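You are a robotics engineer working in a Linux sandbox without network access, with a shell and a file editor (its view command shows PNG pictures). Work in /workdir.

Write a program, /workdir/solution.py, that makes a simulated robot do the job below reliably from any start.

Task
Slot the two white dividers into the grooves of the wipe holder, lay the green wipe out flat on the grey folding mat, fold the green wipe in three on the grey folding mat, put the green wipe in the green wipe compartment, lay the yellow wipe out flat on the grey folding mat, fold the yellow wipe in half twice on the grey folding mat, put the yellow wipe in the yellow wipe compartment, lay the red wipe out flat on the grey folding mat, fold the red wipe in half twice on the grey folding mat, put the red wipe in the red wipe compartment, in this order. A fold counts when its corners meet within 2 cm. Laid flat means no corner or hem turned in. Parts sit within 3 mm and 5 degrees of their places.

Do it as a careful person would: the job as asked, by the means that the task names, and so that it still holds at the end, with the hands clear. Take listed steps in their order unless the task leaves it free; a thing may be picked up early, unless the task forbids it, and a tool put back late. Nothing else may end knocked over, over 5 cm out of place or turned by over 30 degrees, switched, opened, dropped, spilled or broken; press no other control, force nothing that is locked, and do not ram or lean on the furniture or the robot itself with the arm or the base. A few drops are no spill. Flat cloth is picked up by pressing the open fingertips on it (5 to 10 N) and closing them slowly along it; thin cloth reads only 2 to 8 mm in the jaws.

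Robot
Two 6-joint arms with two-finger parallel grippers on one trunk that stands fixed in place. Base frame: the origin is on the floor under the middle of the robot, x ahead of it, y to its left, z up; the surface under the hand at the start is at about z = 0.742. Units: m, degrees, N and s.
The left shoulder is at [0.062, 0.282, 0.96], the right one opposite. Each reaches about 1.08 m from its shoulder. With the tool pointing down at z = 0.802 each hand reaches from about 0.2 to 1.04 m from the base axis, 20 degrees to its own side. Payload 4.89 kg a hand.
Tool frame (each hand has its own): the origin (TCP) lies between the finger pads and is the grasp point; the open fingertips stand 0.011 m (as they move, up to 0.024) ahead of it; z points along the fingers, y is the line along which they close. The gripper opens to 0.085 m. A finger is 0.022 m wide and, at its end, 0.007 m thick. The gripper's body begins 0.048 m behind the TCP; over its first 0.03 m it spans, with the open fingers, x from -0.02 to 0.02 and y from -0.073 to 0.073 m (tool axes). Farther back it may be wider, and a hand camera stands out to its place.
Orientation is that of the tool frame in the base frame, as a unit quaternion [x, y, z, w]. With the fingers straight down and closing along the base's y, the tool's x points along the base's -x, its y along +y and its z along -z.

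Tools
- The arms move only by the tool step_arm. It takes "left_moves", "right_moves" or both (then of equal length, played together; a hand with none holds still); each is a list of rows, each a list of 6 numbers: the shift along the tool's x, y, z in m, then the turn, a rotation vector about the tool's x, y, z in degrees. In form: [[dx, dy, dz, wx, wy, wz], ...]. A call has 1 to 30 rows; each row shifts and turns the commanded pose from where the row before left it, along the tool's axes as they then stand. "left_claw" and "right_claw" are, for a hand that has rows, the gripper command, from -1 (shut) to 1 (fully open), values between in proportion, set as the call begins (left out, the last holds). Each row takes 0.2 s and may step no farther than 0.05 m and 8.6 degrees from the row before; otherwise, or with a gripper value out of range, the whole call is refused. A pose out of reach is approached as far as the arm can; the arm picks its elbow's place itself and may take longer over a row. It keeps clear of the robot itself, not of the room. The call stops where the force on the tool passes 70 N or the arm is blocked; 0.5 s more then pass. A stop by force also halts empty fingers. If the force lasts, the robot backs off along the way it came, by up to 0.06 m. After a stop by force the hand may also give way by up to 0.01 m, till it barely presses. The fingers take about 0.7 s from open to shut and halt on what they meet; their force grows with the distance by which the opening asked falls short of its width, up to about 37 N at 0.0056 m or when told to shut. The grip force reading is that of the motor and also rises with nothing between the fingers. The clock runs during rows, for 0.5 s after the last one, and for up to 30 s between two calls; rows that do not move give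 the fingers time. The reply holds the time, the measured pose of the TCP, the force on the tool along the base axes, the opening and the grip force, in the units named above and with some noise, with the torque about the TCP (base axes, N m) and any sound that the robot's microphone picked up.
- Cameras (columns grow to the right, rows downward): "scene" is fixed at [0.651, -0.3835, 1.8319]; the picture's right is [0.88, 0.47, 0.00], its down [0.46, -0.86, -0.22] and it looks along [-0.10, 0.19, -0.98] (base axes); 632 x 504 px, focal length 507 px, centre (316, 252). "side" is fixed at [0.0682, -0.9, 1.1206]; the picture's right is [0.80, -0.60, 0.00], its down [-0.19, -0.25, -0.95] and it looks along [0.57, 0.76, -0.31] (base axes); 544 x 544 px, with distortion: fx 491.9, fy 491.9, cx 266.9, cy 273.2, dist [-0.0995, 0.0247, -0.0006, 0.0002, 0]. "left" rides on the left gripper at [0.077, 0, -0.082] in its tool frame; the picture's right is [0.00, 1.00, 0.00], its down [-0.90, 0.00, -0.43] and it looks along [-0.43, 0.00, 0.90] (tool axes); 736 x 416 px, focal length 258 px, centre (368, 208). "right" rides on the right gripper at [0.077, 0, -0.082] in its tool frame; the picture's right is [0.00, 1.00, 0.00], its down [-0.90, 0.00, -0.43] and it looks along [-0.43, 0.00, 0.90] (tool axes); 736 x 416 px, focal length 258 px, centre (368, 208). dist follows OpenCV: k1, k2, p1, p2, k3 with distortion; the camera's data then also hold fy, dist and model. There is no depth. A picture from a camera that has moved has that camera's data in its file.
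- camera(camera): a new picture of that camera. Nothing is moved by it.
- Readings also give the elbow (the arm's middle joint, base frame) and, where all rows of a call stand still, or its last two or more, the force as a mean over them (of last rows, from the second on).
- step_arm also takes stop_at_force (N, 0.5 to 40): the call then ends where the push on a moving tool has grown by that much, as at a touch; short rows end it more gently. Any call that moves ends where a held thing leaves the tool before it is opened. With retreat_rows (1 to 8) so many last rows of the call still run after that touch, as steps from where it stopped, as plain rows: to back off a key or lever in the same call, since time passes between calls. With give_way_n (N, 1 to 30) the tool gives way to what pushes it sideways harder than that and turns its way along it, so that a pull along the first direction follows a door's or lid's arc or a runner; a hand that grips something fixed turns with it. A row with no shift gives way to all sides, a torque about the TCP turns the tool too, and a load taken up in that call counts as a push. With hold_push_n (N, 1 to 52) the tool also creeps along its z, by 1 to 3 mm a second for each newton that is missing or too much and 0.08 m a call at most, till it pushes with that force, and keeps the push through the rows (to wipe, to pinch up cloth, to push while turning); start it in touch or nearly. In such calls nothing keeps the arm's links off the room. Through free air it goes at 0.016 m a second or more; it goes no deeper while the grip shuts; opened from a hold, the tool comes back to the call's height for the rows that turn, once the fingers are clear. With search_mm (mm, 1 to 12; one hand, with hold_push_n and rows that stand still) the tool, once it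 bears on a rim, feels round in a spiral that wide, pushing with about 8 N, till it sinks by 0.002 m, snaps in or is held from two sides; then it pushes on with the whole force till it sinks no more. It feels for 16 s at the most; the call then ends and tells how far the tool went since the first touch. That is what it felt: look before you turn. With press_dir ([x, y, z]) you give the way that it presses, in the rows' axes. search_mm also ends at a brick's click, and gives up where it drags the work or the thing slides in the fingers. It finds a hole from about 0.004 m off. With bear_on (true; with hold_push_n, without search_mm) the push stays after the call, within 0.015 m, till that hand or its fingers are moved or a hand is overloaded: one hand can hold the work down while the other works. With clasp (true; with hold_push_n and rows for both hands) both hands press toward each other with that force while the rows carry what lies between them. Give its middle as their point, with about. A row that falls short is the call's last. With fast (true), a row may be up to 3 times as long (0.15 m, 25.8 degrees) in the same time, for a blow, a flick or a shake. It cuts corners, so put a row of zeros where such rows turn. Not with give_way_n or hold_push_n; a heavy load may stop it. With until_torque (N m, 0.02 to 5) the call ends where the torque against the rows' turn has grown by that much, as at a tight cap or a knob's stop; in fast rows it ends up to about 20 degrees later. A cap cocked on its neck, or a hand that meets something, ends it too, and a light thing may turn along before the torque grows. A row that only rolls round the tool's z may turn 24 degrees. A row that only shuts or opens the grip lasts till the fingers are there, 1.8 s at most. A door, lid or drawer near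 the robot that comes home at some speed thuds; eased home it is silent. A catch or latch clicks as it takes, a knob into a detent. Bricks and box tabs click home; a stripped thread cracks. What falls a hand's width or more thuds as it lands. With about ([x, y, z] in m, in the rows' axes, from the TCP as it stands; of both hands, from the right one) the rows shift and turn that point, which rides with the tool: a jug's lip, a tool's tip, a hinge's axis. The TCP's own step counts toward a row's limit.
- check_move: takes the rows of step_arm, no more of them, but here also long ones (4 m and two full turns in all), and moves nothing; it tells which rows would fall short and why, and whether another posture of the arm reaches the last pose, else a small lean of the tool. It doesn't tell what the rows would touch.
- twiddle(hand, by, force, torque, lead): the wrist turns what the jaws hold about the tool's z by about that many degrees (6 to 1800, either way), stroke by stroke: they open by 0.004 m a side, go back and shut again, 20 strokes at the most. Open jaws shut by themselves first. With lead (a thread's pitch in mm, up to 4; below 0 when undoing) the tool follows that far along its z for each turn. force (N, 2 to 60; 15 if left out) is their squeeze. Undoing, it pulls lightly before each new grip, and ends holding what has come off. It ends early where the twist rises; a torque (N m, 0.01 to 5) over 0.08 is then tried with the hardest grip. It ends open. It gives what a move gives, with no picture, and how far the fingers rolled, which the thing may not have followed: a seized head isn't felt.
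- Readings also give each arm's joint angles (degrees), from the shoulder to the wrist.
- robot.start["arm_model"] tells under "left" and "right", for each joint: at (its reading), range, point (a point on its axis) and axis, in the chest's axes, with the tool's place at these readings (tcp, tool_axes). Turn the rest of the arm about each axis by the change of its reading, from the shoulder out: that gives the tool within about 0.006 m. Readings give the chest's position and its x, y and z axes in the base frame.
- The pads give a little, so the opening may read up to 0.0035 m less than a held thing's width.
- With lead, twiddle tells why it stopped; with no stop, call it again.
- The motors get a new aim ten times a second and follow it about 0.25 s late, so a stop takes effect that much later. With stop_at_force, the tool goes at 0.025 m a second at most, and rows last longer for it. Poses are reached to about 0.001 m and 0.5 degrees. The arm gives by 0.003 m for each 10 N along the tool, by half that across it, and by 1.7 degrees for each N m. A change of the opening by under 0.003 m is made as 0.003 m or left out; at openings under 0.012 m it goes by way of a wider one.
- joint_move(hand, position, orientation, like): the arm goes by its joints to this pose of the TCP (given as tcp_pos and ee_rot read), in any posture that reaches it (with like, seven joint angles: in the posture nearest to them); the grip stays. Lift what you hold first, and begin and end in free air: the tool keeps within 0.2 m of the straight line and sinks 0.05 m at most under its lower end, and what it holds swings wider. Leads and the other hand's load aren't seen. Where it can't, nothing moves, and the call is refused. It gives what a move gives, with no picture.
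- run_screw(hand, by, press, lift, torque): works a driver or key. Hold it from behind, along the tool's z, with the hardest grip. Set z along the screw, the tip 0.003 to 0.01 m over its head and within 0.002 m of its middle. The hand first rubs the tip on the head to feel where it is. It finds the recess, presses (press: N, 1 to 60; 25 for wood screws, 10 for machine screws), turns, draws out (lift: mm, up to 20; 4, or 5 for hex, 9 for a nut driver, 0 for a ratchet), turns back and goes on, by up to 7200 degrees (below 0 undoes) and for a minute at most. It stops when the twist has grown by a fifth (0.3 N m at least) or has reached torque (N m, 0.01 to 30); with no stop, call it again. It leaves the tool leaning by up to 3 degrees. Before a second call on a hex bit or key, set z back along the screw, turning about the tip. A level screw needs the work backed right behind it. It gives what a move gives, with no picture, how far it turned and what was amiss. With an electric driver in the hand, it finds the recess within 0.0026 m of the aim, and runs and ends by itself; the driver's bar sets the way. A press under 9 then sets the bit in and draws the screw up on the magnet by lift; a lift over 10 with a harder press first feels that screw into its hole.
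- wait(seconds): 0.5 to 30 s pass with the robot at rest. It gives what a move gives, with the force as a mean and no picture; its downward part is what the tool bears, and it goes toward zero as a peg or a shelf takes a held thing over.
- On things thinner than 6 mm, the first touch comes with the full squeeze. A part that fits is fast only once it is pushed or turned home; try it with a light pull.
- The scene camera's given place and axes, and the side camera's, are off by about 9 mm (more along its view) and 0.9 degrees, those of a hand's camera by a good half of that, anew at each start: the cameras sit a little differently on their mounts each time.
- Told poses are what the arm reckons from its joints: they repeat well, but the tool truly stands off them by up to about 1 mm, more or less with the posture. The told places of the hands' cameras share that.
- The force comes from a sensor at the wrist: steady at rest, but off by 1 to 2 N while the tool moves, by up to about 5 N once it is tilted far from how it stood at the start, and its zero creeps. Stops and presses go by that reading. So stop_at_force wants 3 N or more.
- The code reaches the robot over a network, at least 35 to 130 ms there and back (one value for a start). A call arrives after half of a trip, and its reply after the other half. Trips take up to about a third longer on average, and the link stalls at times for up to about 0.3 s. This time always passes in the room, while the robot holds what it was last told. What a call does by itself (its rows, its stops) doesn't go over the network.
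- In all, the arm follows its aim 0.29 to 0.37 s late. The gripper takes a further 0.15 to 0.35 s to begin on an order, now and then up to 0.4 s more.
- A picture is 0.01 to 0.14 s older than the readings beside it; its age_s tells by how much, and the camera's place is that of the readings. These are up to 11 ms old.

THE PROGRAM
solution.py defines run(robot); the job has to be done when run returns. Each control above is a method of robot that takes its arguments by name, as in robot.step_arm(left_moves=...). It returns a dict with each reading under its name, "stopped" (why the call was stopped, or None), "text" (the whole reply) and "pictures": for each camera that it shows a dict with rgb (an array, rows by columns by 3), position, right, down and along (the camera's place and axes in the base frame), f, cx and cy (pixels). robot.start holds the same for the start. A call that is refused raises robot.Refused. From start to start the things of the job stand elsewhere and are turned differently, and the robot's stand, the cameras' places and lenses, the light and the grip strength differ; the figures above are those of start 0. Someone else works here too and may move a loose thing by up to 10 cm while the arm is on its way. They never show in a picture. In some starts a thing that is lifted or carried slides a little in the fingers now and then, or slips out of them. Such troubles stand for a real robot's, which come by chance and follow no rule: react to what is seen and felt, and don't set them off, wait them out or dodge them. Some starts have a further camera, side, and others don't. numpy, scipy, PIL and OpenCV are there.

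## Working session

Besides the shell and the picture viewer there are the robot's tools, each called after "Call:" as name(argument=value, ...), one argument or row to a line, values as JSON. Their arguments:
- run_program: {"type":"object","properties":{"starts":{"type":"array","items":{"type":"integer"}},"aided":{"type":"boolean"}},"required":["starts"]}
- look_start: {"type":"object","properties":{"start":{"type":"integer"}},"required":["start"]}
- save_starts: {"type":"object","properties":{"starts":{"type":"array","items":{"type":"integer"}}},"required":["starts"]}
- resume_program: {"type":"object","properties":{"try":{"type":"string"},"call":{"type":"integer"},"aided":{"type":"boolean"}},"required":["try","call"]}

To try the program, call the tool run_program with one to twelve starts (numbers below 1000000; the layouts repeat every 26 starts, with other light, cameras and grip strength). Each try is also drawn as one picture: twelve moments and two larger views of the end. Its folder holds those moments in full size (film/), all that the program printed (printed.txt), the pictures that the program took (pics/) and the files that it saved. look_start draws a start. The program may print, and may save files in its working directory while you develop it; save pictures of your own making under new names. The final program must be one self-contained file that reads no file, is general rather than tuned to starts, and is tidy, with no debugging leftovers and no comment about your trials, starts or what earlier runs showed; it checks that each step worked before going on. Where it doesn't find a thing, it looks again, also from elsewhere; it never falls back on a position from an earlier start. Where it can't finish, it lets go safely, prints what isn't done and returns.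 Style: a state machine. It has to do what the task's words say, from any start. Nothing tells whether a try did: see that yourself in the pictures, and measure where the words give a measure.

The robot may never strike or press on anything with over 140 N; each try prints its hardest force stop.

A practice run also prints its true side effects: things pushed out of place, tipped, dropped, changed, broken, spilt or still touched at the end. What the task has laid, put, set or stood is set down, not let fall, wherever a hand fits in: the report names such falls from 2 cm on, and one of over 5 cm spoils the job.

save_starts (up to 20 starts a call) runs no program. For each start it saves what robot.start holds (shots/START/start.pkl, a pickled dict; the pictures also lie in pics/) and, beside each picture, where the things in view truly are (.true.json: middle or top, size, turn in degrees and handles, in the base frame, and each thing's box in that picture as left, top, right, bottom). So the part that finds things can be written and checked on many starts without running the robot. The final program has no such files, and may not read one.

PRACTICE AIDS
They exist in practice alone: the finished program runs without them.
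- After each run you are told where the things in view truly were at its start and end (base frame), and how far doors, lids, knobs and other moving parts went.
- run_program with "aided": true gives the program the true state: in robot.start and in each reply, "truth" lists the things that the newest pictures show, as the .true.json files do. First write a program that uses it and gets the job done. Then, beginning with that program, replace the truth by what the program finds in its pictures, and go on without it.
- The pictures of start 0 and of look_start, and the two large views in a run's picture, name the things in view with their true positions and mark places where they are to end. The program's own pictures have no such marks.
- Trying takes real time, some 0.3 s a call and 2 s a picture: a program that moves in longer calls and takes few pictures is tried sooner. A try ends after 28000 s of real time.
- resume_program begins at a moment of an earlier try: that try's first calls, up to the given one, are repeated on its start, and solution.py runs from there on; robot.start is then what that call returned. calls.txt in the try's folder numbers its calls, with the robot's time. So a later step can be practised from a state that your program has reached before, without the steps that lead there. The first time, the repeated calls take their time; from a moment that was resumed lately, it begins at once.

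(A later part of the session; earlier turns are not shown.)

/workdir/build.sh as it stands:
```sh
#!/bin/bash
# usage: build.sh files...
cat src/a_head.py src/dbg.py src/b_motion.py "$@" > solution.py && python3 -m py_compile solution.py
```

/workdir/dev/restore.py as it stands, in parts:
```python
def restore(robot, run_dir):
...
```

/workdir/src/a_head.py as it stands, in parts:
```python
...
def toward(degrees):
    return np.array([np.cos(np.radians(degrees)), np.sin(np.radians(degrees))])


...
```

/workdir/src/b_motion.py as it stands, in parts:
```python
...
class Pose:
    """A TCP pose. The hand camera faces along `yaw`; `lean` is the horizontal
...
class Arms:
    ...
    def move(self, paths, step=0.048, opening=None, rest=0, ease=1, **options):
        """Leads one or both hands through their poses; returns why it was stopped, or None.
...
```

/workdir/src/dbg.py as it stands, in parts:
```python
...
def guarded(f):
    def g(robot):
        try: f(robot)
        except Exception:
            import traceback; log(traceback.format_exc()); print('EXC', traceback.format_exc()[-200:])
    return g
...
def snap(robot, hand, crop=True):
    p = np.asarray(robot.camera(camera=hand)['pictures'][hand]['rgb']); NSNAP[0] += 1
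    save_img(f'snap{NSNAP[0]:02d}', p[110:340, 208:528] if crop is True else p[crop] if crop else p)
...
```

```bash
cd /workdir; cat src/j_fold.py; cat src/dbg.py
```

```text
# ---------------------------------------------------------------- folding and putting away

# A wipe's size along the mat's x and y, as shares of its side: flat, and after each fold.
IN_THREE = ((1.0, 1.0), (1 / 3, 1.0))
IN_HALF_TWICE = ((1.0, 1.0), (1.0, 1 / 2), (1 / 2, 1 / 2))
FOLDS = {"green": IN_THREE, "yellow": IN_HALF_TWICE, "red": IN_HALF_TWICE}
TABLE_EDGE = -0.19          # along the mat's x
OVERHANG = 0.025            # by so much an end sticks out over the table's edge to be taken by its faces
FACE_BITE = 0.017           # how much of it the jaws then hold
TAIL = -0.15                # along the mat's x: where the open end of a square is laid


def place_between(near, far, share):
    """Where that share of a flat wipe's side lies; the far hem, which the hands held last, stays a little gathered."""
    return near + (0.5 * (FRINGE + share * WIPE_SIDE) + 0.5 * share * (dist(near, far) + 2 * FRINGE)) * unit(far - near)


def slanted_pose(point, z, inward, opening, lean=45.0):
    """Slanted jaws, one above the other, with the lower pad's end at the point and this high above the mat."""
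    angle = np.radians(lean)
    tip = at(point, MAT_Z + z) + max(opening, 0.004) / 2 * at(np.cos(angle) * inward, np.sin(angle))
    pose = Pose.with_tip(tip, wrap(heading(inward) - 90), lean * inward)
    return pose.shifted(tip_shortfall(opening) * pose.axes[:, 2])


def near_end(sheet, frame):
    """The middle of the sheet's near side, and the way from there into the sheet."""
    near_right, far_right, far_left, near_left = sheet.in_frame(frame)
    return (near_right + near_left) / 2, unit(far_right + far_left - near_right - near_left)


class Folder:
    """Folds a wipe that lies flat on the mat and puts it in its compartment.
    A fold is made by pinching up its line with both hands and laying it down to one side."""

    def __init__(self, cell, cloth, colour):
        self.cell, self.arms, self.cloth, self.colour = cell, cell.arms, cloth, colour
        self.compartment = Frame(cell.holder.place(LABELS[colour]), cell.holder.turn)
        self.side = WIPE_SIDE
        self.hand_side = 1.0 if cell.mat.origin[1] < 0.015 else -1.0      # the side of the robot's middle

    def has_size(self, sheet, folds, frame):
        """Whether the outline is that of the wipe after so many true folds."""
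        excess = sheet.size_in(frame) - self.side * np.array(FOLDS[self.colour][folds])[:, None]
        log('SIZE', folds, (1000 * excess).round().tolist(), 'miss', (1000 * sheet.missing).round(), 'dent', (1000 * sheet.dents).round())  #DBG
        return -0.03 < excess.min() and excess.max() < 0.025 and sheet.missing.max() < 0.025 and sheet.dents.max() < 0.015

    def measure(self, folds):
        """The folded wipe's outline, seen from straight above the last fold, which stands up; None if it is amiss."""
        if FOLDS[self.colour] is IN_THREE:
            hand, target, height, yaw = "right", (0.10, 0.0), 0.36, 0.0
        else:
            hand, target, height, yaw = "right", (-0.08, 0.0), (0.30, 0.24)[folds - 1], -90.0
        mat = self.cell.mat
        view = self.cell.look_at(hand, mat.place(target), height, mat.turn + yaw)
        shape, whole = wipe_shape(view, self.colour, self.cell.holder, mat.origin, z=MAT_Z + 2 * folds * PLY)
        dbg_fold(self.cell, self.colour, f'look{folds}')  #DBG
        if not whole:
            return None
        sheet = Sheet(shape)
        log('OUT', (1000 * mat.local(sheet.in_frame(mat))).round().astype(int).tolist())  #DBG
        return sheet if self.has_size(sheet, folds, mat) and sheet.is_square_to(mat) else None

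    def fold(self, sheet, folds):
        """Makes the fold that comes after so many folds."""
        if folds == 0:
            self.side = sheet.sides.mean()
        if FOLDS[self.colour] is IN_THREE:
            self.fold_in_three(sheet)
        elif folds == 0:
            self.fold_in_half(sheet)
        else:
            self.fold_in_half_again(sheet)

    def fold_in_three(self, sheet):
        """The line a third in from the near hem goes onto the far hem; the near third trails and lies on top."""
        near_right, far_right, far_left, near_left = sheet.in_frame(self.cell.mat)
        way = unit(far_left + far_right - near_left - near_right)
        sides = {"left": (near_left, far_left), "right": (near_right, far_right)}
        grips = {h: Ridge(place_between(near, far, 0.3125) - SIDE[h] * 0.015 * perp(way), heading(way) - 90 * SIDE[h])
                 for h, (near, far) in sides.items()}
        self.cloth.pinch(grips, self.colour, sheet.shape)

        def path(lean):
            return self.swing(way, (0.03, 0.045, 0.0), (0.075, 0.088, 0.0), (0.10, 0.086, 0.2 * lean),
                              (0.135, 0.045, 0.67 * lean), (0.5625 * self.side + P['gfar'], 0.009, lean))

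        lean = next((lean for lean in range(P['glean'], 0, -5)
                     if all(self.arms.spare_reach(h, poses[-1]) > 0.04 for h, poses in path(lean).items())), 0)
        log('lean', lean)  #DBG
        self.cloth.carry(path(lean), step=0.018, ease=2)
        self.slip_off(HANDS, way)
        dbg_now(self.cell, self.colour, 'turned')  #DBG
        if lean < P['iron_below']:
            self.pat_down({h: far - SIDE[h] * 0.015 * perp(way) for h, (_, far) in sides.items()}, way)

    def fold_in_half(self, sheet):
        """The halved wipe is turned by a quarter as it is laid down, and one end is left over the table's edge."""
        near_right, far_right, far_left, near_left = sheet.in_frame(self.cell.mat)
        right, left = place_between(near_right, far_right, 0.5), place_between(near_left, far_left, 0.5)
        leftward, side = unit(left - right), self.hand_side
        yaw = heading(-side * leftward)
        self.cloth.pinch({"left": Ridge(left - 0.015 * leftward, yaw), "right": Ridge(right + 0.015 * leftward, yaw)},
                         self.colour, sheet.shape)
        arms, mat = self.arms, self.cell.mat
        width = dist(arms.aim["left"].tip, arms.aim["right"].tip)

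        def paths(*places):
            """A place is that of the near hand on the mat, the turn about it, a height and a lean backward."""
            poses = {h: [] for h in HANDS}
            for x, y, turn, z, lean in places:
                way = toward(mat.turn + side * turn)
                for h in HANDS:
                    tip = mat.place((x, side * y)) + (SIDE[h] - side) * width / 2 * perp(way)
                    poses[h].append(Pose.with_tip(at(tip, MAT_Z + z), heading(way) - 90 * side, -lean * way))
            return poses

        out, end = TABLE_EDGE - 0.04, TABLE_EDGE - OVERHANG + 0.015
        hung = paths((out, 0.09, 0.0, 0.155, 0.0))
        self.cloth.carry({h: [arms.aim[h].raised(0.155)] + hung[h] for h in HANDS}, step=0.035, ease=3)
        lean = next((lean for lean in range(P['lean1'], 0, -5)
                     if all(arms.spare_reach(h, p[0]) > 0.02 for h, p in paths((end, 0.07, 90.0, 0.008, lean)).items())), 0)
        log('lean', lean)  #DBG
        fan = [(np.interp(turn, (0, 45), (out, end)), np.interp(turn, (15, 60), (0.09, 0.03)), turn,
                np.interp(turn, (0, 90), (0.085, 0.035)), np.interp(turn, (45, 90), (0.0, 0.6 * lean))) for turn in range(0, 91, 15)]
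        self.cloth.carry(paths(*fan, (end, 0.07, 90.0, 0.008, lean)), step=0.022, ease=2)
        self.slip_off(HANDS, toward(mat.turn + 90 * side))

    def take_overhang(self, sheet, layers):
        """The right hand gets one finger under the end that overhangs the table, and shuts the other on it."""
        arms, opening = self.arms, 0.044
        end, inward = near_end(sheet, self.cell.mat)
        under = end + 0.015 * inward
        self.cloth.approach({"right": slanted_pose(end - 0.008 * inward, -0.015, inward, opening)}, opening, self.colour, sheet.shape)
        arms.move({"right": [slanted_pose(under, z, inward, opening) for z in (-0.015, 0.001)]}, step=0.008)
        if P['snaps']: snap(self.cell.robot, 'right')  #DBG
        for opening in (0.028, 0.014, 0.0):
            arms.move({"right": slanted_pose(under, 0.001, inward, opening)}, opening=opening, rest=2)
        if P['snaps']: snap(self.cell.robot, 'right')  #DBG
        log('PINCH', layers, arms.opening('right'))  #DBG
        dbg_now(self.cell, self.colour, 'pinched')  #DBG
        if arms.opening("right") < (layers - P['ply']) * PLY:
            raise StepFailed("the fingers did not catch all layers")

    def fold_in_half_again(self, sheet):
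        """The overhanging end is hung up, drawn over the mat and brought back onto the other end."""
        mat, arms = self.cell.mat, self.arms
        self.take_overhang(sheet, 2)

        def path(frame, *places):
            return {"right": [Pose.with_tip(at(frame.place((x, 0.0)), MAT_Z + z), frame.turn - 90, lean * toward(frame.turn))
                              for x, z, lean in places]}

        out, half = TABLE_EDGE - 0.035, self.side / 2
        self.cloth.carry(path(mat, (TABLE_EDGE, 0.09, 20.0), (out, 0.30, 0.0), (out, 0.30, 0.0)), step=0.035, ease=3)
        dbg_hang(self.cloth, 'right', 'high')  #DBG
        self.cloth.carry(path(mat, (out, 0.19, 0.0), (-0.08, 0.12, 0.0), (TAIL + self.side - 0.045, 0.07, 0.0)), step=0.03, ease=3)
        tail = self.find_tail()
        self.cloth.carry(path(tail, (half + 0.04, 0.09, 0.0), (half, 0.10, 0.0), (half - 0.05, 0.08, 10.0), (0.045, 0.04, 30.0),
                              (FACE_BITE + P['place'], 0.011, 45.0)), step=0.018, ease=2)
        dbg_now(self.cell, self.colour, 'placed')  #DBG
        if P['snaps']: snap(self.cell.robot, 'right')  #DBG
        self.slip_off(["right"], -toward(tail.turn))

    def find_tail(self):
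        """The middle of the strip's end that lies on the mat, and the way along the strip, seen from the holding hand."""
        mat = self.cell.mat
        top = TopView(self.cell.look("right"), mat.place((TAIL, 0.0)), 0.16, MAT_Z + 2 * PLY)
        dbg_fold(self.cell, self.colour, 'laid')  #DBG
        mask = opened(wipe_mask(top, self.colour), 2) & (mat.local(top.grid)[..., 0] < TAIL + 0.10)
        found = outlines(mask)
        if not found or cv2.contourArea(found[0].astype(np.float32)) * CELL ** 2 < 0.006:
            raise StepFailed("the end of the wipe is not where it should be")
        end, inward = near_end(Sheet(Shape(top.to_table(found[0]))), mat)
        log('TAIL', (1000 * mat.local(end)).round(), round(heading(inward), 1))  #DBG
        return Frame(end, heading(inward))

    def swing(self, way, *places):
        """Paths for both hands; a place is a distance along `way`, a height and a lean backward."""
        return {h: [Pose.with_tip(at(here.tip[:2] + along * way, MAT_Z + z), here.yaw, np.asarray(here.lean) - lean * way)
                    for along, z, lean in places] for h, here in self.arms.aim.items()}

    def slip_off(self, hands, way):
        """Opens the leaning jaws and draws them off over the edge that they held."""
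        arms = self.arms
        arms.move({h: arms.aim[h].raised(0.005) for h in hands}, opening=0.016, rest=1)
        arms.move({h: [arms.within_reach(h, arms.aim[h].shifted(at(ahead * way, up))) for ahead, up in ((0.025, 0.012), (0.035, 0.06))]
                   for h in hands}, step=0.015)

    def pat_down(self, ends, way):
        """The shut fingers come from behind, tip over the ends of a fold that stands up and press them."""
        arms = self.arms

        def poses(*places):
            return {h: [arms.within_reach(h, Pose.with_tip(at(end - back * way, MAT_Z + 3 * PLY + up), arms.aim[h].yaw))
                        for back, up in places] for h, end in ends.items()}

        arms.move(poses((0.040, 0.05), (0.036, 0.020)), opening=0.0, step=0.025)
        arms.move(poses((0.022, 0.014), (0.014, 0.008), (0.009, 0.002)), step=0.009, rest=1)
        arms.move(poses((0.009, 0.05)), step=0.025)

    def stow(self, sheet):
        if FOLDS[self.colour] is IN_THREE:
            self.stow_strip(sheet)
        else:
            self.stow_square(sheet)

    def inside(self, yaw, *places):
        """Poses with the fingertips at places in the compartment's frame."""
        return [Pose.with_tip(at(self.compartment.place((x, y)), z), self.compartment.turn + yaw) for x, y, z in places]

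    def stow_strip(self, sheet):
        """The right hand takes the strip by its right end and tows it over the wall into its compartment."""
        arms, opening = self.arms, 0.04
        near_right, far_right, far_left, near_left = sheet.in_frame(self.cell.mat)
        right, left = (near_right + far_right) / 2, (near_left + far_left) / 2
        grip = Grip(right, unit(left - right), heading(left - right) - 90, 3, bite=P['gbite'])
        self.cloth.pinch({"right": self.cloth.fitted("right", grip) or grip}, self.colour, sheet.shape)
        dbg_now(self.cell, self.colour, 'pinched')  #DBG
        aside = -np.clip(self.compartment.local(left)[0], -0.04, 0.04)      # steering wide brings the tail into line
        path = self.inside(0.0, (0.8 * aside, 0.19, RIM_Z + 0.055), (0.5 * aside, 0.0, RIM_Z + 0.05),
                           (0.0, -0.06, RIM_Z + 0.01), (0.0, -0.142 + grip.bite, FLOOR_Z + 0.008))
        if P['snaps']: snap(self.cell.robot, 'right', (slice(100, 416), slice(168, 568)))  #DBG
        self.cloth.carry({"right": [arms.aim["right"].raised(0.06)]}, step=0.025, ease=2)
        dbg_now(self.cell, self.colour, 'pinched up')  #DBG
        if P['snaps']: snap(self.cell.robot, 'right', (slice(100, 416), slice(168, 568)))  #DBG
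        self.cloth.carry({"right": path}, step=0.025, ease=2)
        arms.grip(["right"], opening)
        low = FLOOR_Z + 0.0065 - tip_shortfall(opening)
        arms.move({"right": self.inside(0.0, (0.0, -0.142 + grip.bite, low), (0.0, -0.133, low), (0.0, -0.133, low + 0.07))}, step=0.014)

    def push_to_edge(self, sheet):
        """The open fingers push the square by its last fold till its open end overhangs the table; gives its new outline."""
        mat = self.cell.mat
        _, far_right, far_left, _ = sheet.in_frame(mat)
        nose, (end, inward) = (far_right + far_left) / 2, near_end(sheet, mat)
        way = mat.local(end)[0] - TABLE_EDGE + OVERHANG
        height = MAT_Z + 0.002 - tip_shortfall(0.07)
        first, last = (Pose.with_tip(at(nose + (0.011 + back) * inward, height), heading(inward)) for back in (0.012, -way))
        self.cloth.approach({"right": first}, 0.07, self.colour, sheet.shape)
        self.arms.move({"right": [last, last.shifted(at(0.012 * inward, 0.0)), last.shifted(at(0.012 * inward, 0.05))]}, step=0.012)
        return self.measure(2)

    def stow_square(self, sheet):
        """The right hand takes the square by its open end, hangs it outside the compartment and draws it in over the wall."""
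        arms, mat = self.arms, self.cell.mat
        sheet = self.push_to_edge(sheet)
        if sheet is None:
            raise StepFailed("the fold has come apart")
        self.take_overhang(sheet, 4)
        here = arms.aim["right"]
        lifted = [Pose.with_tip(at(here.tip, MAT_Z + 0.07), here.yaw, 20 * toward(mat.turn)),
                  Pose.with_tip(at(here.tip, RIM_Z + 0.16), here.yaw)]
        self.cloth.carry({"right": lifted + self.inside(-90.0, (-0.13, 0.0, RIM_Z + 0.16))}, step=0.035, ease=3)
        dbg_hang(self.cloth, 'right', 'high %.4f' % self.arms.opening('right'))  #DBG
        self.cloth.carry({"right": self.inside(-90.0, (-0.13, 0.0, RIM_Z + 0.09), (-0.06, 0.0, RIM_Z + 0.08),
                                               (0.01, 0.0, RIM_Z + 0.035), (0.054, 0.0, FLOOR_Z + 0.008))}, step=0.022, ease=2)
        arms.grip(["right"], 0.02, rest=1)
        arms.move({"right": arms.aim["right"].raised(0.08)}, step=0.02)

    def is_stowed(self):
        """Whether the wipe lies folded within the walls of its compartment."""
        place = self.compartment
        view = self.cell.look_at("right", place.origin, 0.33)
        dbg_fold(self.cell, self.colour, 'STOWED')  #DBG
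        shape, whole = wipe_shape(view, self.colour, self.cell.holder, place.origin, 0.25, FLOOR_Z + 0.005)
        if not whole:
            return False
        beyond = (np.abs(place.local(shape.points)) - COMPARTMENT_HALF[self.colour]).max()
        log('BEYOND', round(1000 * beyond), (1000 * place.local(shape.middle)).round())  #DBG
        return self.has_size(Sheet(shape), -1, place) and beyond < 0.008

import time, pickle, os, sys, json  #DBG
np.set_printoptions(precision=4, suppress=True, linewidth=200)
T0 = time.time()
def log(*a):
    with open('log.txt', 'a') as f: print(f'[{time.time()-T0:5.0f}]', *a, file=f)
NCALL = [0]
def dbg_move(arms, part, t_real, t_sim, options):
    L = arms.reading
    for t in L.get('truth') or []:
        if t['name'].endswith('wipe'): TRUTH[t['name']] = t
    s = ' '.join(f"{h[0]} {L[h+'_tcp_pos']} e{1000*dist(L[h+'_tcp_pos'],part[h][-1].pos):.0f} F{L[h+'_force']} o{L[h+'_opening']}" for h in part)
    extra = [l for l in L['text'].split('\n') if not (l.startswith(('t:', 'left_', 'right_', 'chest', 'truth')) or 'joints allow' in l)]
    log(f"  t={L['t']:.1f} ({L['t']-t_sim:.1f}s, real {time.time()-t_real:.1f})", s, options or '', (L['stopped'] or '')[:110], [e[:200] for e in extra if not L['stopped'] or e[:30] not in L['stopped']] or '')
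def truth_of(reply, name):
    return [t for t in (reply.get('truth') or []) if t['name'] == name]
def save_img(name, rgb):
    cv2.imwrite(name + '.jpg', np.ascontiguousarray(rgb[..., ::-1]), [cv2.IMWRITE_JPEG_QUALITY, 92])
def save_pkl(name, obj):
    pickle.dump(obj, open(name + '.pkl', 'wb'))
TRUTH = {}
NLOOK = [0]
def dbg_look(cell, view, reply):
    NLOOK[0] += 1
    TRUTH.pop('white divider', None)
    for t in reply.get('truth') or []:
        if t['name'] == 'white divider': TRUTH.setdefault(t['name'], []).append(t)
        else: TRUTH[t['name']] = t
    pic = dict(view.picture); pic['rgb'] = np.asarray(reply['pictures'][view.name]['rgb'])
    save_pkl(f'look{NLOOK[0]:03d}_{view.name}', {'pic': pic, 'name': view.name, 'error': cell.errors[view.name], 'gains': cell.gains[view.name], 'truth': dict(TRUTH), 'mat': cell.mat and (cell.mat.origin, cell.mat.turn), 'holder': cell.holder and (cell.holder.origin, cell.holder.turn), 't': cell.arms.reading['t']})
    log('look', NLOOK[0], view.name)
def dbg_wipe(cell, colour, tag):
    t = TRUTH.get(colour + ' wipe')
    if t:
        c = np.array(t['own_corners'])
        log('TRUTH', tag, colour, 'open', t['lies_open'], 'top', t['top_z'], 'sides', [round(dist(c[i], c[(i+1) % 4]), 3) for i in range(4)], (c - at(cell.mat.origin, 0.741)).round(3).tolist())
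def guarded(f):
    def g(robot):
        try: f(robot)
        except Exception:
            import traceback; log(traceback.format_exc()); print('EXC', traceback.format_exc()[-200:])
    return g
NSNAP = [0]
def snap(robot, hand, crop=True):
    p = np.asarray(robot.camera(camera=hand)['pictures'][hand]['rgb']); NSNAP[0] += 1
    save_img(f'snap{NSNAP[0]:02d}', p[110:340, 208:528] if crop is True else p[crop] if crop else p)
P = dict(ply=1.5, place=0.0, hold=0.018, looks=60, redo=True, push3=15.0, gfar=0.005, glean=45, iron_below=35, first=0.004, inside=0.016, roll=24.0, rub=5.0, in_left=0.014, farlean=-0.01, both=0.0, least=0.0034, drag=0.011, scoop=0.010, least4=0.002, lean1=45, snaps=False, ropen=0.045, rpush=7.0, rlast=0.013, rstages=3, film='', gbite=0.037, tents=False)
def start_number():
    try: return int(os.getcwd().split('start')[-1])
    except ValueError: return 0
def dbg_fold(cell, colour, tag):
    t = TRUTH.get(colour + ' wipe')
    if not t: return
    c = 1000 * (np.array(t['own_corners']) - at(cell.mat.origin, 0.741))
    d = c[:, None] - c[None]; d2 = np.linalg.norm(d[..., :2], axis=-1); d3 = np.linalg.norm(d, axis=-1)
    near = (d2 < 45)
    log('TRUE', tag, colour[0], t['lies_open'], ' '.join('%.0f,%.0f,%.0f' % tuple(p) for p in c), 'max2d %.0f 3d %.0f' % (d2[near].max(), d3[near].max()) if near.sum() > 4 else '')
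def dbg_hang(cloth, hand, tag):
    tip = cloth.arms.measured(hand).tip
    for t in cloth.arms.reading.get('truth') or []:
        if t['name'].endswith('wipe') and t['name'][:-5] == P.get('colour'):
            log('HANG', tag, ' '.join('%.0f,%.0f,%.0f' % tuple(p) for p in 1000 * (np.array(t['own_corners']) - tip)))
def dbg_now(cell, colour, tag):
    for t in cell.arms.reading.get('truth') or []:
        if t['name'].endswith('wipe'): TRUTH[t['name']] = t
    dbg_fold(cell, colour, tag)
def dbg_stage(cloth, grips):
    R = cloth.arms.reading
    log('STAGE', ' '.join('%s o%.0f F%.0f T%.2f' % (h[0], 1000 * R[h + '_opening'], R[h + '_force'][2], np.array(R[h + '_torque'])[:2] @ toward(g.yaw)) for h, g in grips.items()))
    for h, g in grips.items():
        if P.get('tents') and isinstance(g, Ridge) and 0.020 < R[h + '_opening'] < 0.039:
            v = cloth.cell.look(h); log('TENT', h, NLOOK[0], round(1000 * R[h + '_opening']), json.dumps([*np.round(g.middle, 4), round(g.yaw, 1), g.lean]))
        if h[0] in P['film']: snap(cloth.cell.robot, h, (slice(190, 300), slice(288, 448)))
```

```bash
cd /workdir; sed -n '/look1/,/look2/p' runs/099_start22/log.txt | cut -c1-200; python3 -c "
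import cv2,numpy as np
ims=[cv2.resize(cv2.imread(f'runs/099_start22/snap0{i}.jpg'),None,fx=1.5,fy=1.5) for i in (1,2,3)]
cv2.imwrite('tmp/v.png',np.hstack(ims))"; cat src/h_cloth.py
```

```text
[  253] TRUE look1 r 0.52 -215,-51,3 62,-53,7 63,-56,2 -213,-50,-9 max2d 3 3d 12
[  253] OUT [[-209, -56], [62, -59], [61, 81], [-214, 84]]
[  253] SIZE 1 [[-8.0, -4.0], [1.0, 1.0]] miss [2. 4. 3. 9.] dent [1. 1. 1. 3.]
[  253] STATE FOLD ['red'] 138
[  254]   t=140.3 (2.4s, real 1.4) l [0.4798, 0.4155, 1.0502] e0 F[0.2, 0.1, 0.4] o0.0447 r [0.2698, 0.009, 0.7993] e1 F[3.7, -0.1, -0.1] o0.0441 {'fast': True}  
[  255] look 4 right
[  255] moved? 436 0
[  256]   t=141.5 (1.2s, real 0.8) r [0.2686, 0.0098, 0.7562] e1 F[3.3, 0.2, -0.1] o0.0441   
[  260]   t=143.5 (2.0s, real 4.0) r [0.292, 0.0095, 0.7723] e1 F[3.5, 0.0, -0.1] o0.0441   
[  264]   t=144.9 (1.4s, real 3.4) r [0.285, 0.0096, 0.7681] e1 F[3.9, -0.1, -1.1] o0.0279   
[  268]   t=146.3 (1.4s, real 3.3) r [0.2798, 0.0095, 0.7629] e1 F[4.2, -0.6, -0.9] o0.0141   
[  273]   t=148.3 (2.0s, real 5.1) r [0.2761, 0.0102, 0.7614] e1 F[3.9, -0.2, 0.3] o0.0023   
[  274] PINCH 2 0.0023
[  274] TRUE pinched r 0.5 -223,-45,2 53,-55,7 57,-57,1 -219,-40,-1 max2d 6 3d 7
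[  284]   t=151.9 (3.6s, real 10.4) r [0.2626, -0.0044, 1.0652] e1 F[-0.7, 0.2, -0.2] o0.0023   
[  284] HANG high -5,-64,20 2,-55,-251 -1,-41,-278 3,-60,-1
[  296]   t=156.3 (4.4s, real 11.8) r [0.572, -0.0043, 0.8352] e0 F[-0.9, 0.3, -0.8] o0.0023   
[  297] look 5 right
[  297] TRUE laid r 0.43 76,-62,93 -142,-71,9 -172,-54,4 80,-60,73 max2d 34 3d 35
[  297] TAIL [-168.   -1.] -1.4
[  311]   t=161.2 (4.9s, real 14.0) r [0.3202, -0.0054, 0.7698] e1 F[3.8, 0.6, 0.0] o0.0023   
[  311] TRUE placed r 0.25 -177,-62,11 -143,-72,8 -172,-54,5 -137,-61,6 max2d 40 3d 40
[  315]   t=162.4 (1.2s, real 3.1) r [0.3198, -0.0051, 0.7743] e0 F[4.0, -0.2, -1.1] o0.0164   
[  317]   t=164.3 (1.9s, real 1.4) r [0.2848, -0.0042, 0.8339] e0 F[3.4, 0.1, -0.8] o0.0164   
[  317] STATE CHECK_FOLD ['red'] 164
[  318]   t=165.3 (1.0s, real 0.6) r [0.2849, -0.0041, 0.8602] e0 F[3.4, -0.4, -1.0] o0.0164 l [0.4798, 0.4155, 1.0502] e0 F[-0.2, 0.5, 0.2] o0.0447 {'fast': True}  
[  319]   t=167.0 (1.7s, real 1.4) r [0.4079, -0.0357, 0.899] e0 F[-0.8, 1.1, 0.3] o0.0853 l [0.4803, 0.416, 1.0504] e1 F[-0.2, 0.3, 0.8] o0.0848 {'fast': True}  
[  320] look 6 right
[  320] TRUE look2 r 0.26 -170,-64,8 -142,-72,8 -172,-54,2 -136,-62,6 max2d 37 3d 37

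# ---------------------------------------------------------------- handling cloth

PLY = 0.001                 # thickness of one layer
BITE = 0.034                # how much cloth a pinch gathers at a hem
PINCH_OPENING = 0.039
HELD = 0.0005               # the jaws read more than this with cloth between them
JAMMED = 0.0055             # and more than this where the gathered cloth stands crosswise between them


def tip_shortfall(opening):
    """How far the fingertips stand back from their shut position at this opening."""
    return 0.0567 - np.sqrt(0.057 ** 2 - (opening / 2 - 0.006) ** 2)


def spreading_lean(apart):
    """Hands that work close together lean away from each other."""
    return float(np.interp(apart, (0.10, 0.23), (30.0, 0.0)))


@dataclass(frozen=True)
class Grip:
    """A pinch across an edge of a wipe. The inner finger stays where it is set down on the cloth;
    the outer one runs along the ground and gathers all layers against it."""
    edge: np.ndarray
    inward: np.ndarray
    yaw: float
    layers: int = 1
    lean: float = 0.0       # about the closing line, the fingers pointing along the yaw
    ground: float = MAT_Z
    bite: float = BITE
    hover = 0.003

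    @property
    def opening(self):
        return self.bite + 0.005

    @property
    def push(self):
        return (7.0, 7.0, 10.0, P['push3'])[self.layers]

    @property
    def stages(self):
        return (0.026, 0.013, 0.0) if self.layers < 3 else tuple(np.linspace(self.opening, 0.014, round(self.bite / 0.01) + 1)[1:])

    def pose(self, opening):
        """The hand tilts as it shuts, so that the outer finger stays down."""
        gap = max(opening, 0.006)
        if self.layers < 2:
            slope = (self.layers + 1) * PLY / (self.opening + FINGER)
        else:
            slope = (self.layers + 1) / 2 * PLY / (gap + FINGER)
        height = self.ground + slope * (gap / 2 + FINGER) + 0.011 * abs(np.sin(np.radians(self.lean)))
        lean = np.degrees(np.arcsin(slope)) * self.inward + self.lean * toward(self.yaw)
        pose = Pose.with_tip(at(self.edge + (self.bite - gap / 2) * self.inward, height), self.yaw, lean)
        return pose.shifted(tip_shortfall(opening) * pose.axes[:, 2])


@dataclass(frozen=True)
class Ridge:
    """A pinch on the line of a fold, which runs along the yaw. Both fingers draw the cloth in and raise it."""
    middle: np.ndarray
    yaw: float
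    lean: float = 0.0       # as for a Grip
    push: float = 7.0
    opening, hover, stages = 0.045, 0.004, (0.0343, 0.0237, 0.013)

    def pose(self, opening):
        height = MAT_Z + 0.011 * abs(np.sin(np.radians(self.lean)))
        pose = Pose.with_tip(at(self.middle, height), self.yaw, self.lean * toward(self.yaw))
        return pose.shifted(tip_shortfall(opening) * pose.axes[:, 2])


class Cloth:
    """What the hands do with a wipe."""

    def __init__(self, cell):
        self.cell, self.arms = cell, cell.arms

    def fitted(self, hand, grip):
        """The grip, leaned as far as the arm's reach asks for; None if it is out of reach."""
        out = np.sign((grip.edge - self.arms.shoulder[hand][:2]) @ toward(grip.yaw))
        for extra in range(0, 31, 3):
            leaned = replace(grip, lean=grip.lean + out * extra)
            pose = leaned.pose(grip.opening)
            if min(self.arms.spare_reach(hand, p) for p in (pose, pose.raised(0.045))) > 0.01:
                return leaned
            if out * grip.lean < 0:
                break
        return None

    def holds(self, hands):
        return all(self.arms.opening(h) > HELD for h in hands)

    def approach(self, poses, opening, colour, shape):
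        """Brings the hands down to their poses, after a last look whether the wipe still lies as `shape` has it."""
        goals = {h: self.cell.parked(h) for h in HANDS} | {h: pose.raised(0.042) for h, pose in poses.items()}
        self.cell.travel(goals, opening=opening)
        if has_moved(self.cell.look(next(iter(poses))), colour, shape):
            raise StepFailed("the wipe has been moved")
        if self.arms.move(poses, step=0.022):
            raise StepFailed("a hand met something above the wipe")

    def pinch(self, grips, colour, shape):
        opening = max(grip.opening for grip in grips.values())
        self.approach({h: grip.pose(opening).raised(grip.hover) for h, grip in grips.items()}, opening, colour, shape)
        self.gather(grips)

    def gather(self, grips):
        """Presses the open fingertips on the cloth and closes them slowly along it."""
        arms, kind = self.arms, max(grips.values(), key=lambda grip: grip.push)
        poses = {h: grip.pose(kind.opening) for h, grip in grips.items()}
        arms.grip(grips, None, rest=2, hold_push_n=kind.push)
        for opening in kind.stages:
            if kind.stages[-1]: dbg_stage(self, grips)  #DBG
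            lift = {h: arms.aim[h].pos[2] - poses[h].pos[2] for h in grips}
            poses = {h: grip.pose(opening) for h, grip in grips.items()}
            arms.move({h: poses[h].raised(lift[h]) for h in grips}, opening=opening, hold_push_n=kind.push)
        if kind.stages[-1]:
            dbg_stage(self, grips)  #DBG
            arms.move({h: arms.aim[h].raised(0.0003 * kind.push) for h in grips})
            arms.grip(grips, 0.0)
        else:
            self.settle(grips)
        log('PINCH', [(h[0], getattr(g, 'layers', 'R'), round(g.lean), arms.opening(h)) for h, g in grips.items()])  #DBG
        if not self.holds(grips):
            raise StepFailed("the pinch did not catch the wipe")

    def settle(self, hands):
        """Shuts the jaws firmly; where the gathered cloth jams them, they ease and shut again."""
        arms = self.arms
        if max(arms.opening(h) for h in hands) > 0.003:
            arms.grip(hands, 0.0)
        jammed = [h for h in hands if arms.opening(h) > JAMMED]
        if jammed:
            arms.grip(jammed, max(arms.opening(h) for h in jammed) + 0.006)
            arms.grip(jammed, 0.0)

    def carry(self, paths, **options):
        """Leads the holding hands through their poses."""
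        arms = self.arms
        stopped = arms.move({h: [arms.within_reach(h, p) for p in path] for h, path in paths.items()}, **options)
        if not self.holds(paths):
            raise StepFailed("the wipe slipped from the fingers")
        if stopped and "stop_at_force" not in options:
            raise StepFailed("a hand met something on its way")

    def smooth_off(self, ways, layers):
        """Lets go, and strokes the gathered edge flat with the hind finger."""
        arms, opening = self.arms, 0.05
        arms.grip(ways, opening)
        paths = {}
        for h, way in ways.items():
            here = arms.aim[h]
            level = here.raised(MAT_Z + (layers + 3.5) * PLY - tip_shortfall(opening) - here.tip[2])
            reach = opening / 2 + BITE + 0.006
            paths[h] = [level, level.shifted(at(reach * way, 0.0)), level.shifted(at(reach * way, 0.05))]
        arms.move({h: [arms.within_reach(h, p, level=True) for p in path] for h, path in paths.items()}, step=0.014)

    def draw_out(self, hand):
        """Hangs the wipe from one hand and lays it out aslant across the mat."""
        mat, here = self.cell.mat, self.arms.aim[hand]
        start, end = mat.place((-0.15, -0.10)), mat.place((0.11, 0.15))
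        way = unit(end - start)
        yaw = heading(way) - 90
        self.carry({hand: [Pose.with_tip(at(here.tip, MAT_Z + 0.32), here.yaw),
                           Pose.with_tip(at(start, MAT_Z + 0.39), yaw)]}, ease=4)
        self.carry({hand: [Pose.with_tip(at(start, MAT_Z + 0.33), yaw),
                           Pose.with_tip(at(end, MAT_Z + 0.010), yaw)]}, step=0.04, ease=4)
        self.smooth_off({hand: way}, 4)

    def spread(self):
        """Hangs the wipe taut between both hands and draws it over the table's edge onto the mat."""
        mat, arms = self.cell.mat, self.arms

        def poses(width, lean, *places):
            middle = 0.012 + max(0.0, width / 2 - 0.13)
            yaws = {h: mat.turn - 90 * SIDE[h] for h in HANDS}
            return {h: [Pose.with_tip(at(mat.place((x, middle + SIDE[h] * width / 2)), MAT_Z + z), yaws[h],
                                      lean * toward(yaws[h])) for x, z in places] for h in HANDS}

        width = dist(arms.aim["left"].tip, arms.aim["right"].tip)
        lean = spreading_lean(width)
        paths = poses(width, lean, (-0.12, 0.30), (-0.215, 0.30))
        self.carry({h: [arms.aim[h].raised(0.10)] + paths[h] for h in HANDS}, ease=3)
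        self.carry(poses(0.37, lean, (-0.215, 0.30)), step=0.01, stop_at_force=3)
        width = dist(arms.aim["left"].tip, arms.aim["right"].tip) - 0.006
        log('width', round(width, 3))  #DBG
        self.carry(poses(width, spreading_lean(width), (-0.215, 0.20), (-0.08, 0.12), (0.105, 0.006)), step=0.035, ease=4)
        self.smooth_off({h: toward(mat.turn) for h in HANDS}, 1)

    def stroke(self, hand, start, end):
        """Strokes just above the cloth with the shut fingers, which lays down what stands up."""
        yaw = wrap(heading(end - start) + 90, 180)
        first, last = (Pose.with_tip(at(p, MAT_Z + 3.5 * PLY), yaw) for p in (start, end))
        path = [self.arms.within_reach(hand, p) for p in (first.raised(0.04), first, last, last.raised(0.04))]
        self.cell.travel({hand: path[0], OTHER[hand]: self.cell.parked(OTHER[hand])}, opening=0.0)
        self.arms.move({hand: path[1:]}, step=0.016)

    def let_go(self):
        """Frees the hands after a mishap. A wipe that hangs from a hand is laid on the mat first."""
        arms = self.arms
        holding = [h for h in HANDS if HELD < arms.opening(h) < 0.02 and arms.aim[h].tip[2] > MAT_Z + 0.03]
        for hand in HANDS:
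            if hand not in holding[:1] and arms.opening(hand) < 0.03:
                arms.grip([hand], PINCH_OPENING)
        if holding:
            hand, other = holding[0], OTHER[holding[0]]
            arms.move({other: arms.within_reach(other, arms.aim[other].shifted((0.0, 0.06 * SIDE[other], 0.06)))})
            self.cell.travel({other: self.cell.parked(other)})
            self.draw_out(hand)
```

View /workdir/tmp/v.png

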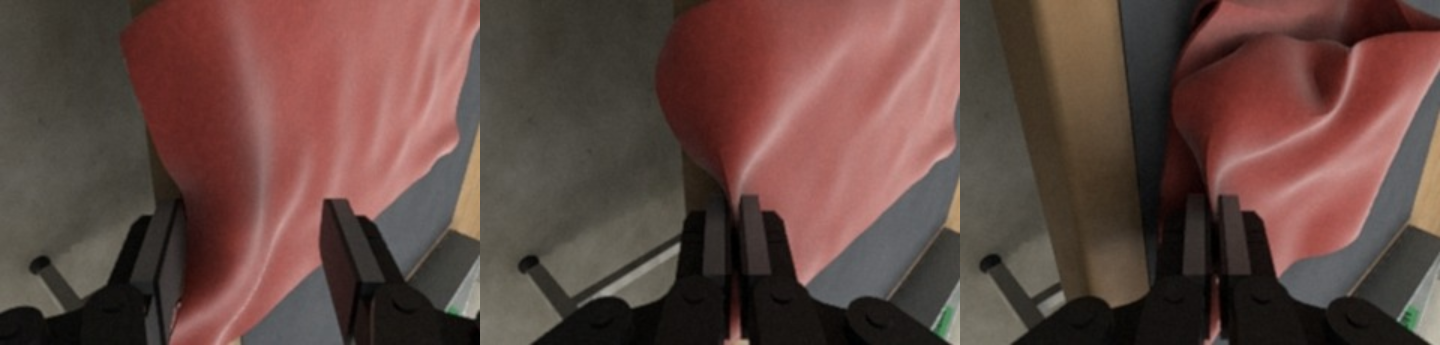

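View /workdir/runs/099_start22/film.png

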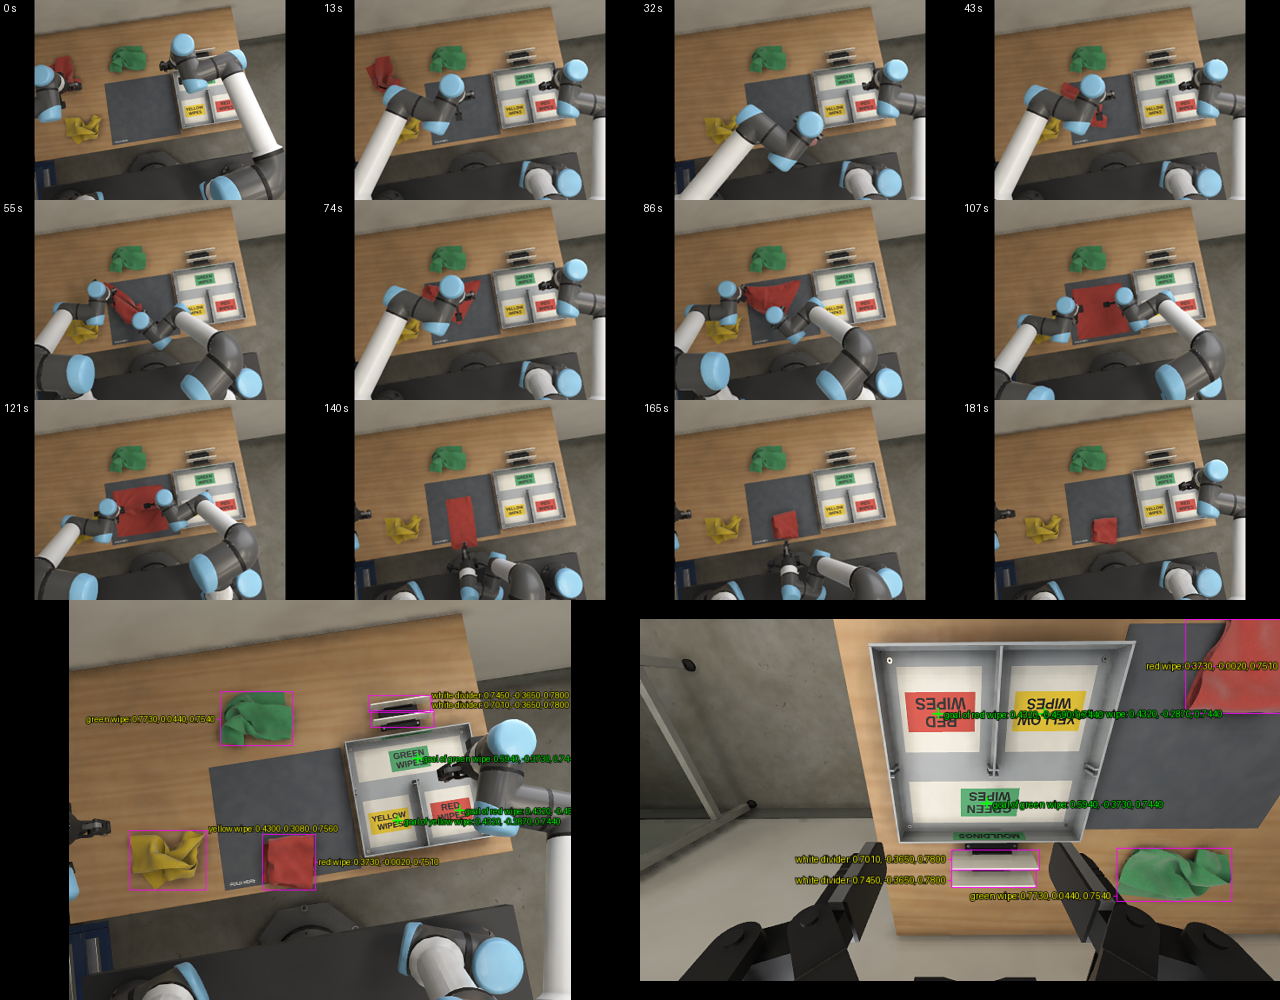

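```bash
cd /workdir; sed -n '60,125p' runs/099_start22/calls.txt | cut -c1-140; cat dev/restore.py dev/f1.py; cat src/b_motion.py; ls runs/099_start22/pics | head -30
```

```text
60 96.9 s step_arm
61 99.6 s step_arm
62 100.6 s step_arm
63 102.7 s step_arm
64 102.7 s camera
65 104.1 s step_arm
66 104.2 s camera
67 106.8 s step_arm
68 106.9 s camera
69 108.1 s step_arm
70 109.4 s step_arm
71 111.0 s step_arm
72 112.7 s step_arm
73 114.2 s step_arm
74 115.2 s step_arm
75 120.9 s step_arm
76 124.5 s step_arm
77 131.2 s step_arm
78 133.1 s step_arm
79 135.0 s step_arm
80 136.0 s step_arm
81 137.9 s step_arm
82 138.0 s camera
83 140.3 s step_arm
84 140.4 s camera
85 141.5 s step_arm
86 143.5 s step_arm
87 143.6 s camera
88 144.9 s step_arm
89 146.3 s step_arm
90 148.3 s step_arm
91 148.4 s camera
92 151.9 s step_arm
93 156.3 s step_arm
94 156.4 s camera
95 161.2 s step_arm
96 161.2 s camera
97 162.4 s step_arm
98 164.3 s step_arm
99 165.3 s step_arm
100 167.0 s step_arm
101 167.1 s camera
102 169.2 s step_arm
103 169.3 s camera
104 170.4 s step_arm
105 173.8 s step_arm
106 174.7 s step_arm
107 176.7 s step_arm
108 176.8 s camera
109 178.3 s step_arm
110 178.3 s camera
111 180.6 s step_arm


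def restore(robot, run_dir):
    import glob
    k = int(run_dir.split('start')[1]) % 26
    if 'arm_model' not in robot.start:
        s0 = pickle.load(open(f'/workdir/shots/{k}/start.pkl', 'rb'))
        robot.start['arm_model'] = s0['arm_model']
        robot.start.setdefault('chest position', s0['chest position'])
    cell = Cell(robot)
    for f in sorted(glob.glob(f'/workdir/runs/{run_dir}/look*.pkl')):
        d = pickle.load(open(f, 'rb'))
        if d['mat'] is None: continue
        cell.errors[d['name']], cell.gains[d['name']] = d['error'], d['gains']
        cell.mat, cell.holder = Frame(*d['mat']), Frame(*d['holder'])
    return cell
def run(robot):
    cell = restore(robot, '096_start22'); job = Job.__new__(Job)
    job.cell, job.cloth, job.dividers = cell, Cloth(cell), Dividers(cell)
    job.slots, job.colours, job.visits, job.previous, job.folds = [], ['red'], Counter(), None, 0
    P.update(colour='red', snaps=True, redo=False); LIMITS[State.INSPECT_WIPE] = (1, State.INSPECT_WIPE)
    job.run(job.next_thing())
run = guarded(run)

# ---------------------------------------------------------------- arms

FULL_OPENING = 0.085
TIP = 0.024                 # fingertips ahead of the TCP with the jaws nearly shut
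FINGER = 0.007              # thickness of a fingertip
TOOL_LENGTH = 0.242         # wrist centre to TCP
WRIST_LINK = 0.100
WRIST_OFFSET = 0.134        # wrist centre beside the plane of the arm
ARM_SPAN = 0.812            # upper arm and forearm, almost stretched


@dataclass(frozen=True)
class Pose:
    """A TCP pose. The hand camera faces along `yaw`; `lean` is the horizontal
    direction in which the fingers point, its length their angle from the vertical."""
    pos: np.ndarray
    yaw: float = 0.0
    lean: tuple = (0.0, 0.0)

    @property
    def axes(self):
        tilt = Rotation.from_rotvec([self.lean[1], -self.lean[0], 0.0], degrees=True)
        turn = Rotation.from_euler("z", self.yaw, degrees=True)
        return (tilt * turn).as_matrix() @ np.diag([-1.0, 1.0, -1.0])

    @property
    def tip(self):
        return self.pos + TIP * self.axes[:, 2]

    @staticmethod
    def with_tip(tip, yaw=0.0, lean=(0.0, 0.0)):
        pose = Pose(np.asarray(tip, float), yaw, tuple(lean))
        return pose.shifted(-TIP * pose.axes[:, 2])

    @staticmethod
    def from_axes(pos, axes, near_yaw):
        z = axes[:, 2]
        lean = unit(z[:2]) * np.degrees(np.arccos(np.clip(-z[2], -1, 1)))
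        turn = Pose(pos, 0.0, lean).axes.T @ axes
        yaw = -np.degrees(np.arctan2(turn[1, 0], turn[0, 0]))
        return Pose(np.array(pos, float), near_yaw + wrap(yaw - near_yaw), tuple(lean))

    def shifted(self, by):
        return replace(self, pos=self.pos + np.asarray(by, float))

    def raised(self, by):
        return self.shifted(by * UP)

    def at_height(self, z):
        return replace(self, pos=at(self.pos, z))

    def blend(self, other, t):
        lean = (1 - t) * np.asarray(self.lean) + t * np.asarray(other.lean)
        return Pose((1 - t) * self.pos + t * other.pos, (1 - t) * self.yaw + t * other.yaw, tuple(lean))

    def angle_to(self, other):
        return float(np.hypot(self.yaw - other.yaw, dist(self.lean, other.lean)))


def eased(poses, rows):
    if rows == 1:
        return poses
    table = np.array([[*p.pos, p.yaw, *p.lean] for p in poses])
    table = np.pad(table, ((rows - 1, rows - 1), (0, 0)), mode="edge")
    means = np.lib.stride_tricks.sliding_window_view(table, rows, axis=0).mean(axis=-1)
    return [Pose(m[:3], m[3], tuple(m[4:])) for m in means]


def claw_for(opening):
    return float(np.clip(2 * opening / FULL_OPENING - 1, -1, 1))


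class Arms:
    """Turns paths of poses into step_arm calls and keeps track of the commanded poses."""

    def __init__(self, robot):
        self.robot = robot
        self.reading = robot.start
        chest = np.array(robot.start["chest position"])
        self.shoulder = {h: chest + robot.start["arm_model"][h]["point"][0] for h in HANDS}
        self.aim = {h: self.measured(h) for h in HANDS}

    def measured(self, hand):
        axes = Rotation.from_quat(self.reading[hand + "_ee_rot"]).as_matrix()
        joints = self.reading[hand + "_joint angles"]
        return Pose.from_axes(self.reading[hand + "_tcp_pos"], axes, SIDE[hand] * (joints[-1] - joints[0]))

    def opening(self, hand):
        return self.reading[hand + "_opening"]

    def force(self, hand):
        return np.array(self.reading.get(hand + "_mean force", self.reading[hand + "_force"]))

    def links(self, hand, pose):
        """The wrist centre, the end of the forearm and the heading of the arm's plane."""
        z = pose.axes[:, 2]
        centre = pose.pos - TOOL_LENGTH * z
        out = (centre - self.shoulder[hand])[:2]
        offset = np.degrees(np.arcsin(min(1.0, WRIST_OFFSET / np.linalg.norm(out))))
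        azimuth = heading(out) + SIDE[hand] * offset
        normal = at(perp(toward(azimuth)), 0.0)
        forearm_end = centre - WRIST_LINK * unit(np.cross(z, normal)) + SIDE[hand] * WRIST_OFFSET * normal
        return centre, forearm_end, azimuth

    def spare_reach(self, hand, pose):
        """How far the pose is inside the arm's reach (m); below zero it is out of reach."""
        _, forearm_end, azimuth = self.links(hand, pose)
        span = dist(forearm_end, self.shoulder[hand])
        return min(ARM_SPAN - span, span - 0.17, (165.0 - abs(pose.yaw - azimuth)) / 100)

    def within_reach(self, hand, pose, level=False, spare=0.012):
        """The pose, leaned outward about the fingertips as far as the reach asks for.
        With `level` it leans only about the closing line, so both fingertips stay equally high."""
        out = unit((pose.pos - self.shoulder[hand])[:2])
        if level:
            out = toward(pose.yaw) * np.sign(out @ toward(pose.yaw))
        tries = [Pose.with_tip(pose.tip, pose.yaw, np.asarray(pose.lean) + angle * out) for angle in range(0, 46, 3)]
        fitting = [p for p in tries if self.spare_reach(hand, p) >= spare]
        return fitting[0] if fitting else max(tries, key=lambda p: self.spare_reach(hand, p))

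    def move(self, paths, step=0.048, opening=None, rest=0, ease=1, **options):
        """Leads one or both hands through their poses; returns why it was stopped, or None.
        `ease` spreads each change of speed over so many rows, which keeps a hanging cloth from swinging."""
        paths = {h: [p] if isinstance(p, Pose) else list(p) for h, p in paths.items()}
        turn_step = 24.0 if options.get("fast") else 8.3
        poses = {h: [self.aim[h]] for h in paths}
        for goals in zip(*paths.values()):
            legs = [(h, poses[h][-1], goal) for h, goal in zip(paths, goals)]
            count = max(max(dist(a.pos, b.pos) / step, a.angle_to(b) / turn_step) for _, a, b in legs)
            count = max(1, int(np.ceil(count)))
            for h, a, b in legs:
                poses[h] += [a.blend(b, k / count) for k in range(1, count + 1)]
        for h in paths:
            poses[h] = eased(poses[h], ease) + [poses[h][-1]] * rest
        total = len(next(iter(poses.values()))) - 1
        for first in range(0, total, 30):
            part = {h: poses[h][first:first + 31] for h in paths}
            call = {h + "_moves": [self._row(a, b) for a, b in zip(p, p[1:])] for h, p in part.items()}
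            if opening is not None:
                call.update({h + "_claw": claw_for(opening) for h in paths})
            t_real, t_sim = time.time(), self.reading["t"]  #DBG
            self.reading = self.robot.step_arm(**call, **options)
            dbg_move(self, part, t_real, t_sim, options)  #DBG
            for h in paths:
                self._track(h, part[h][-1], pressing=bool(options.keys() & {"hold_push_n", "stop_at_force"}))
            if self.reading["stopped"]:
                return self.reading["stopped"]
        return None

    def would_meet(self, goals):
        """Whether the arms would be in each other's way with the hands at these poses."""
        if len(goals) < 2:
            return False
        over = {h: self.within_reach(h, goal.raised(0.1)) for h, goal in goals.items()}
        paths = {h: [self.aim[h].blend(over[h], t) for t in (0.0, 0.25, 0.5, 0.75, 1.0)] + [goals[h]] for h in goals}
        reply = self.robot.check_move(**{h + "_moves": [self._row(a, b) for a, b in zip(p, p[1:])] for h, p in paths.items()})
        log('CHECK', reply['text'][:200])  #DBG
        return "other arm" in reply["text"]

    def grip(self, hands, opening, rest=0, **options):
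        return self.move({h: self.aim[h] for h in hands}, opening=opening, rest=rest, **options)

    def wait(self, seconds):
        self.reading = self.robot.wait(seconds=seconds)

    def _track(self, hand, wanted, pressing):
        """Where the arm did not get to its aim, the robot goes on from where the tool stands."""
        actual = self.measured(hand)
        if pressing:
            along = actual.axes[:, 2]
            actual = actual.shifted(0.0003 * max(0.0, -self.force(hand) @ along) * along)
        arrived = dist(actual.pos, wanted.pos) < 0.0012 and actual.angle_to(wanted) < 0.7
        self.aim[hand] = wanted if arrived else actual

    @staticmethod
    def _row(a, b):
        shift = a.axes.T @ (b.pos - a.pos)
        turn = Rotation.from_matrix(a.axes.T @ b.axes).as_rotvec(degrees=True)
        return [round(float(v), 6) for v in (*shift, *turn)]

081_left.json
081_left.png
083_left.json
083_left.png
086_left.json
086_left.png
103_right.json
103_right.png
106_right.json
106_right.png
109_right.json
109_right.png
114_right.json
114_right.png
118_right.json
118_right.png
120_right.json
120_right.png
126_right.json
126_right.png
128_right.json
128_right.png
134_right.json
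134_right.png
136_right.json
136_right.png
```

```bash
cd /workdir; cat > dev/f2.py <<'EOF'
def run(robot):
    cell = restore(robot, '099_start22'); arms = cell.arms
    snap(robot, 'right', None)
    w = toward(-140.0)
    arms.move({'left': [Pose(np.array([0.48, 0.30, 1.02]), -70.0, (0, 0)), Pose(np.array([0.42, 0.13, 0.95]), -140.0, tuple(45 * w))]})
    snap(robot, 'left', None)
    w = toward(-90.0)
    arms.move({'left': [Pose(np.array([0.30, 0.24, 0.95]), -100.0, tuple(45 * w))]})
    snap(robot, 'left', None)
run = guarded(run)
EOF
./build.sh src/[c-k]_*.py dev/restore.py dev/f2.py
```

```text
(no output)
```

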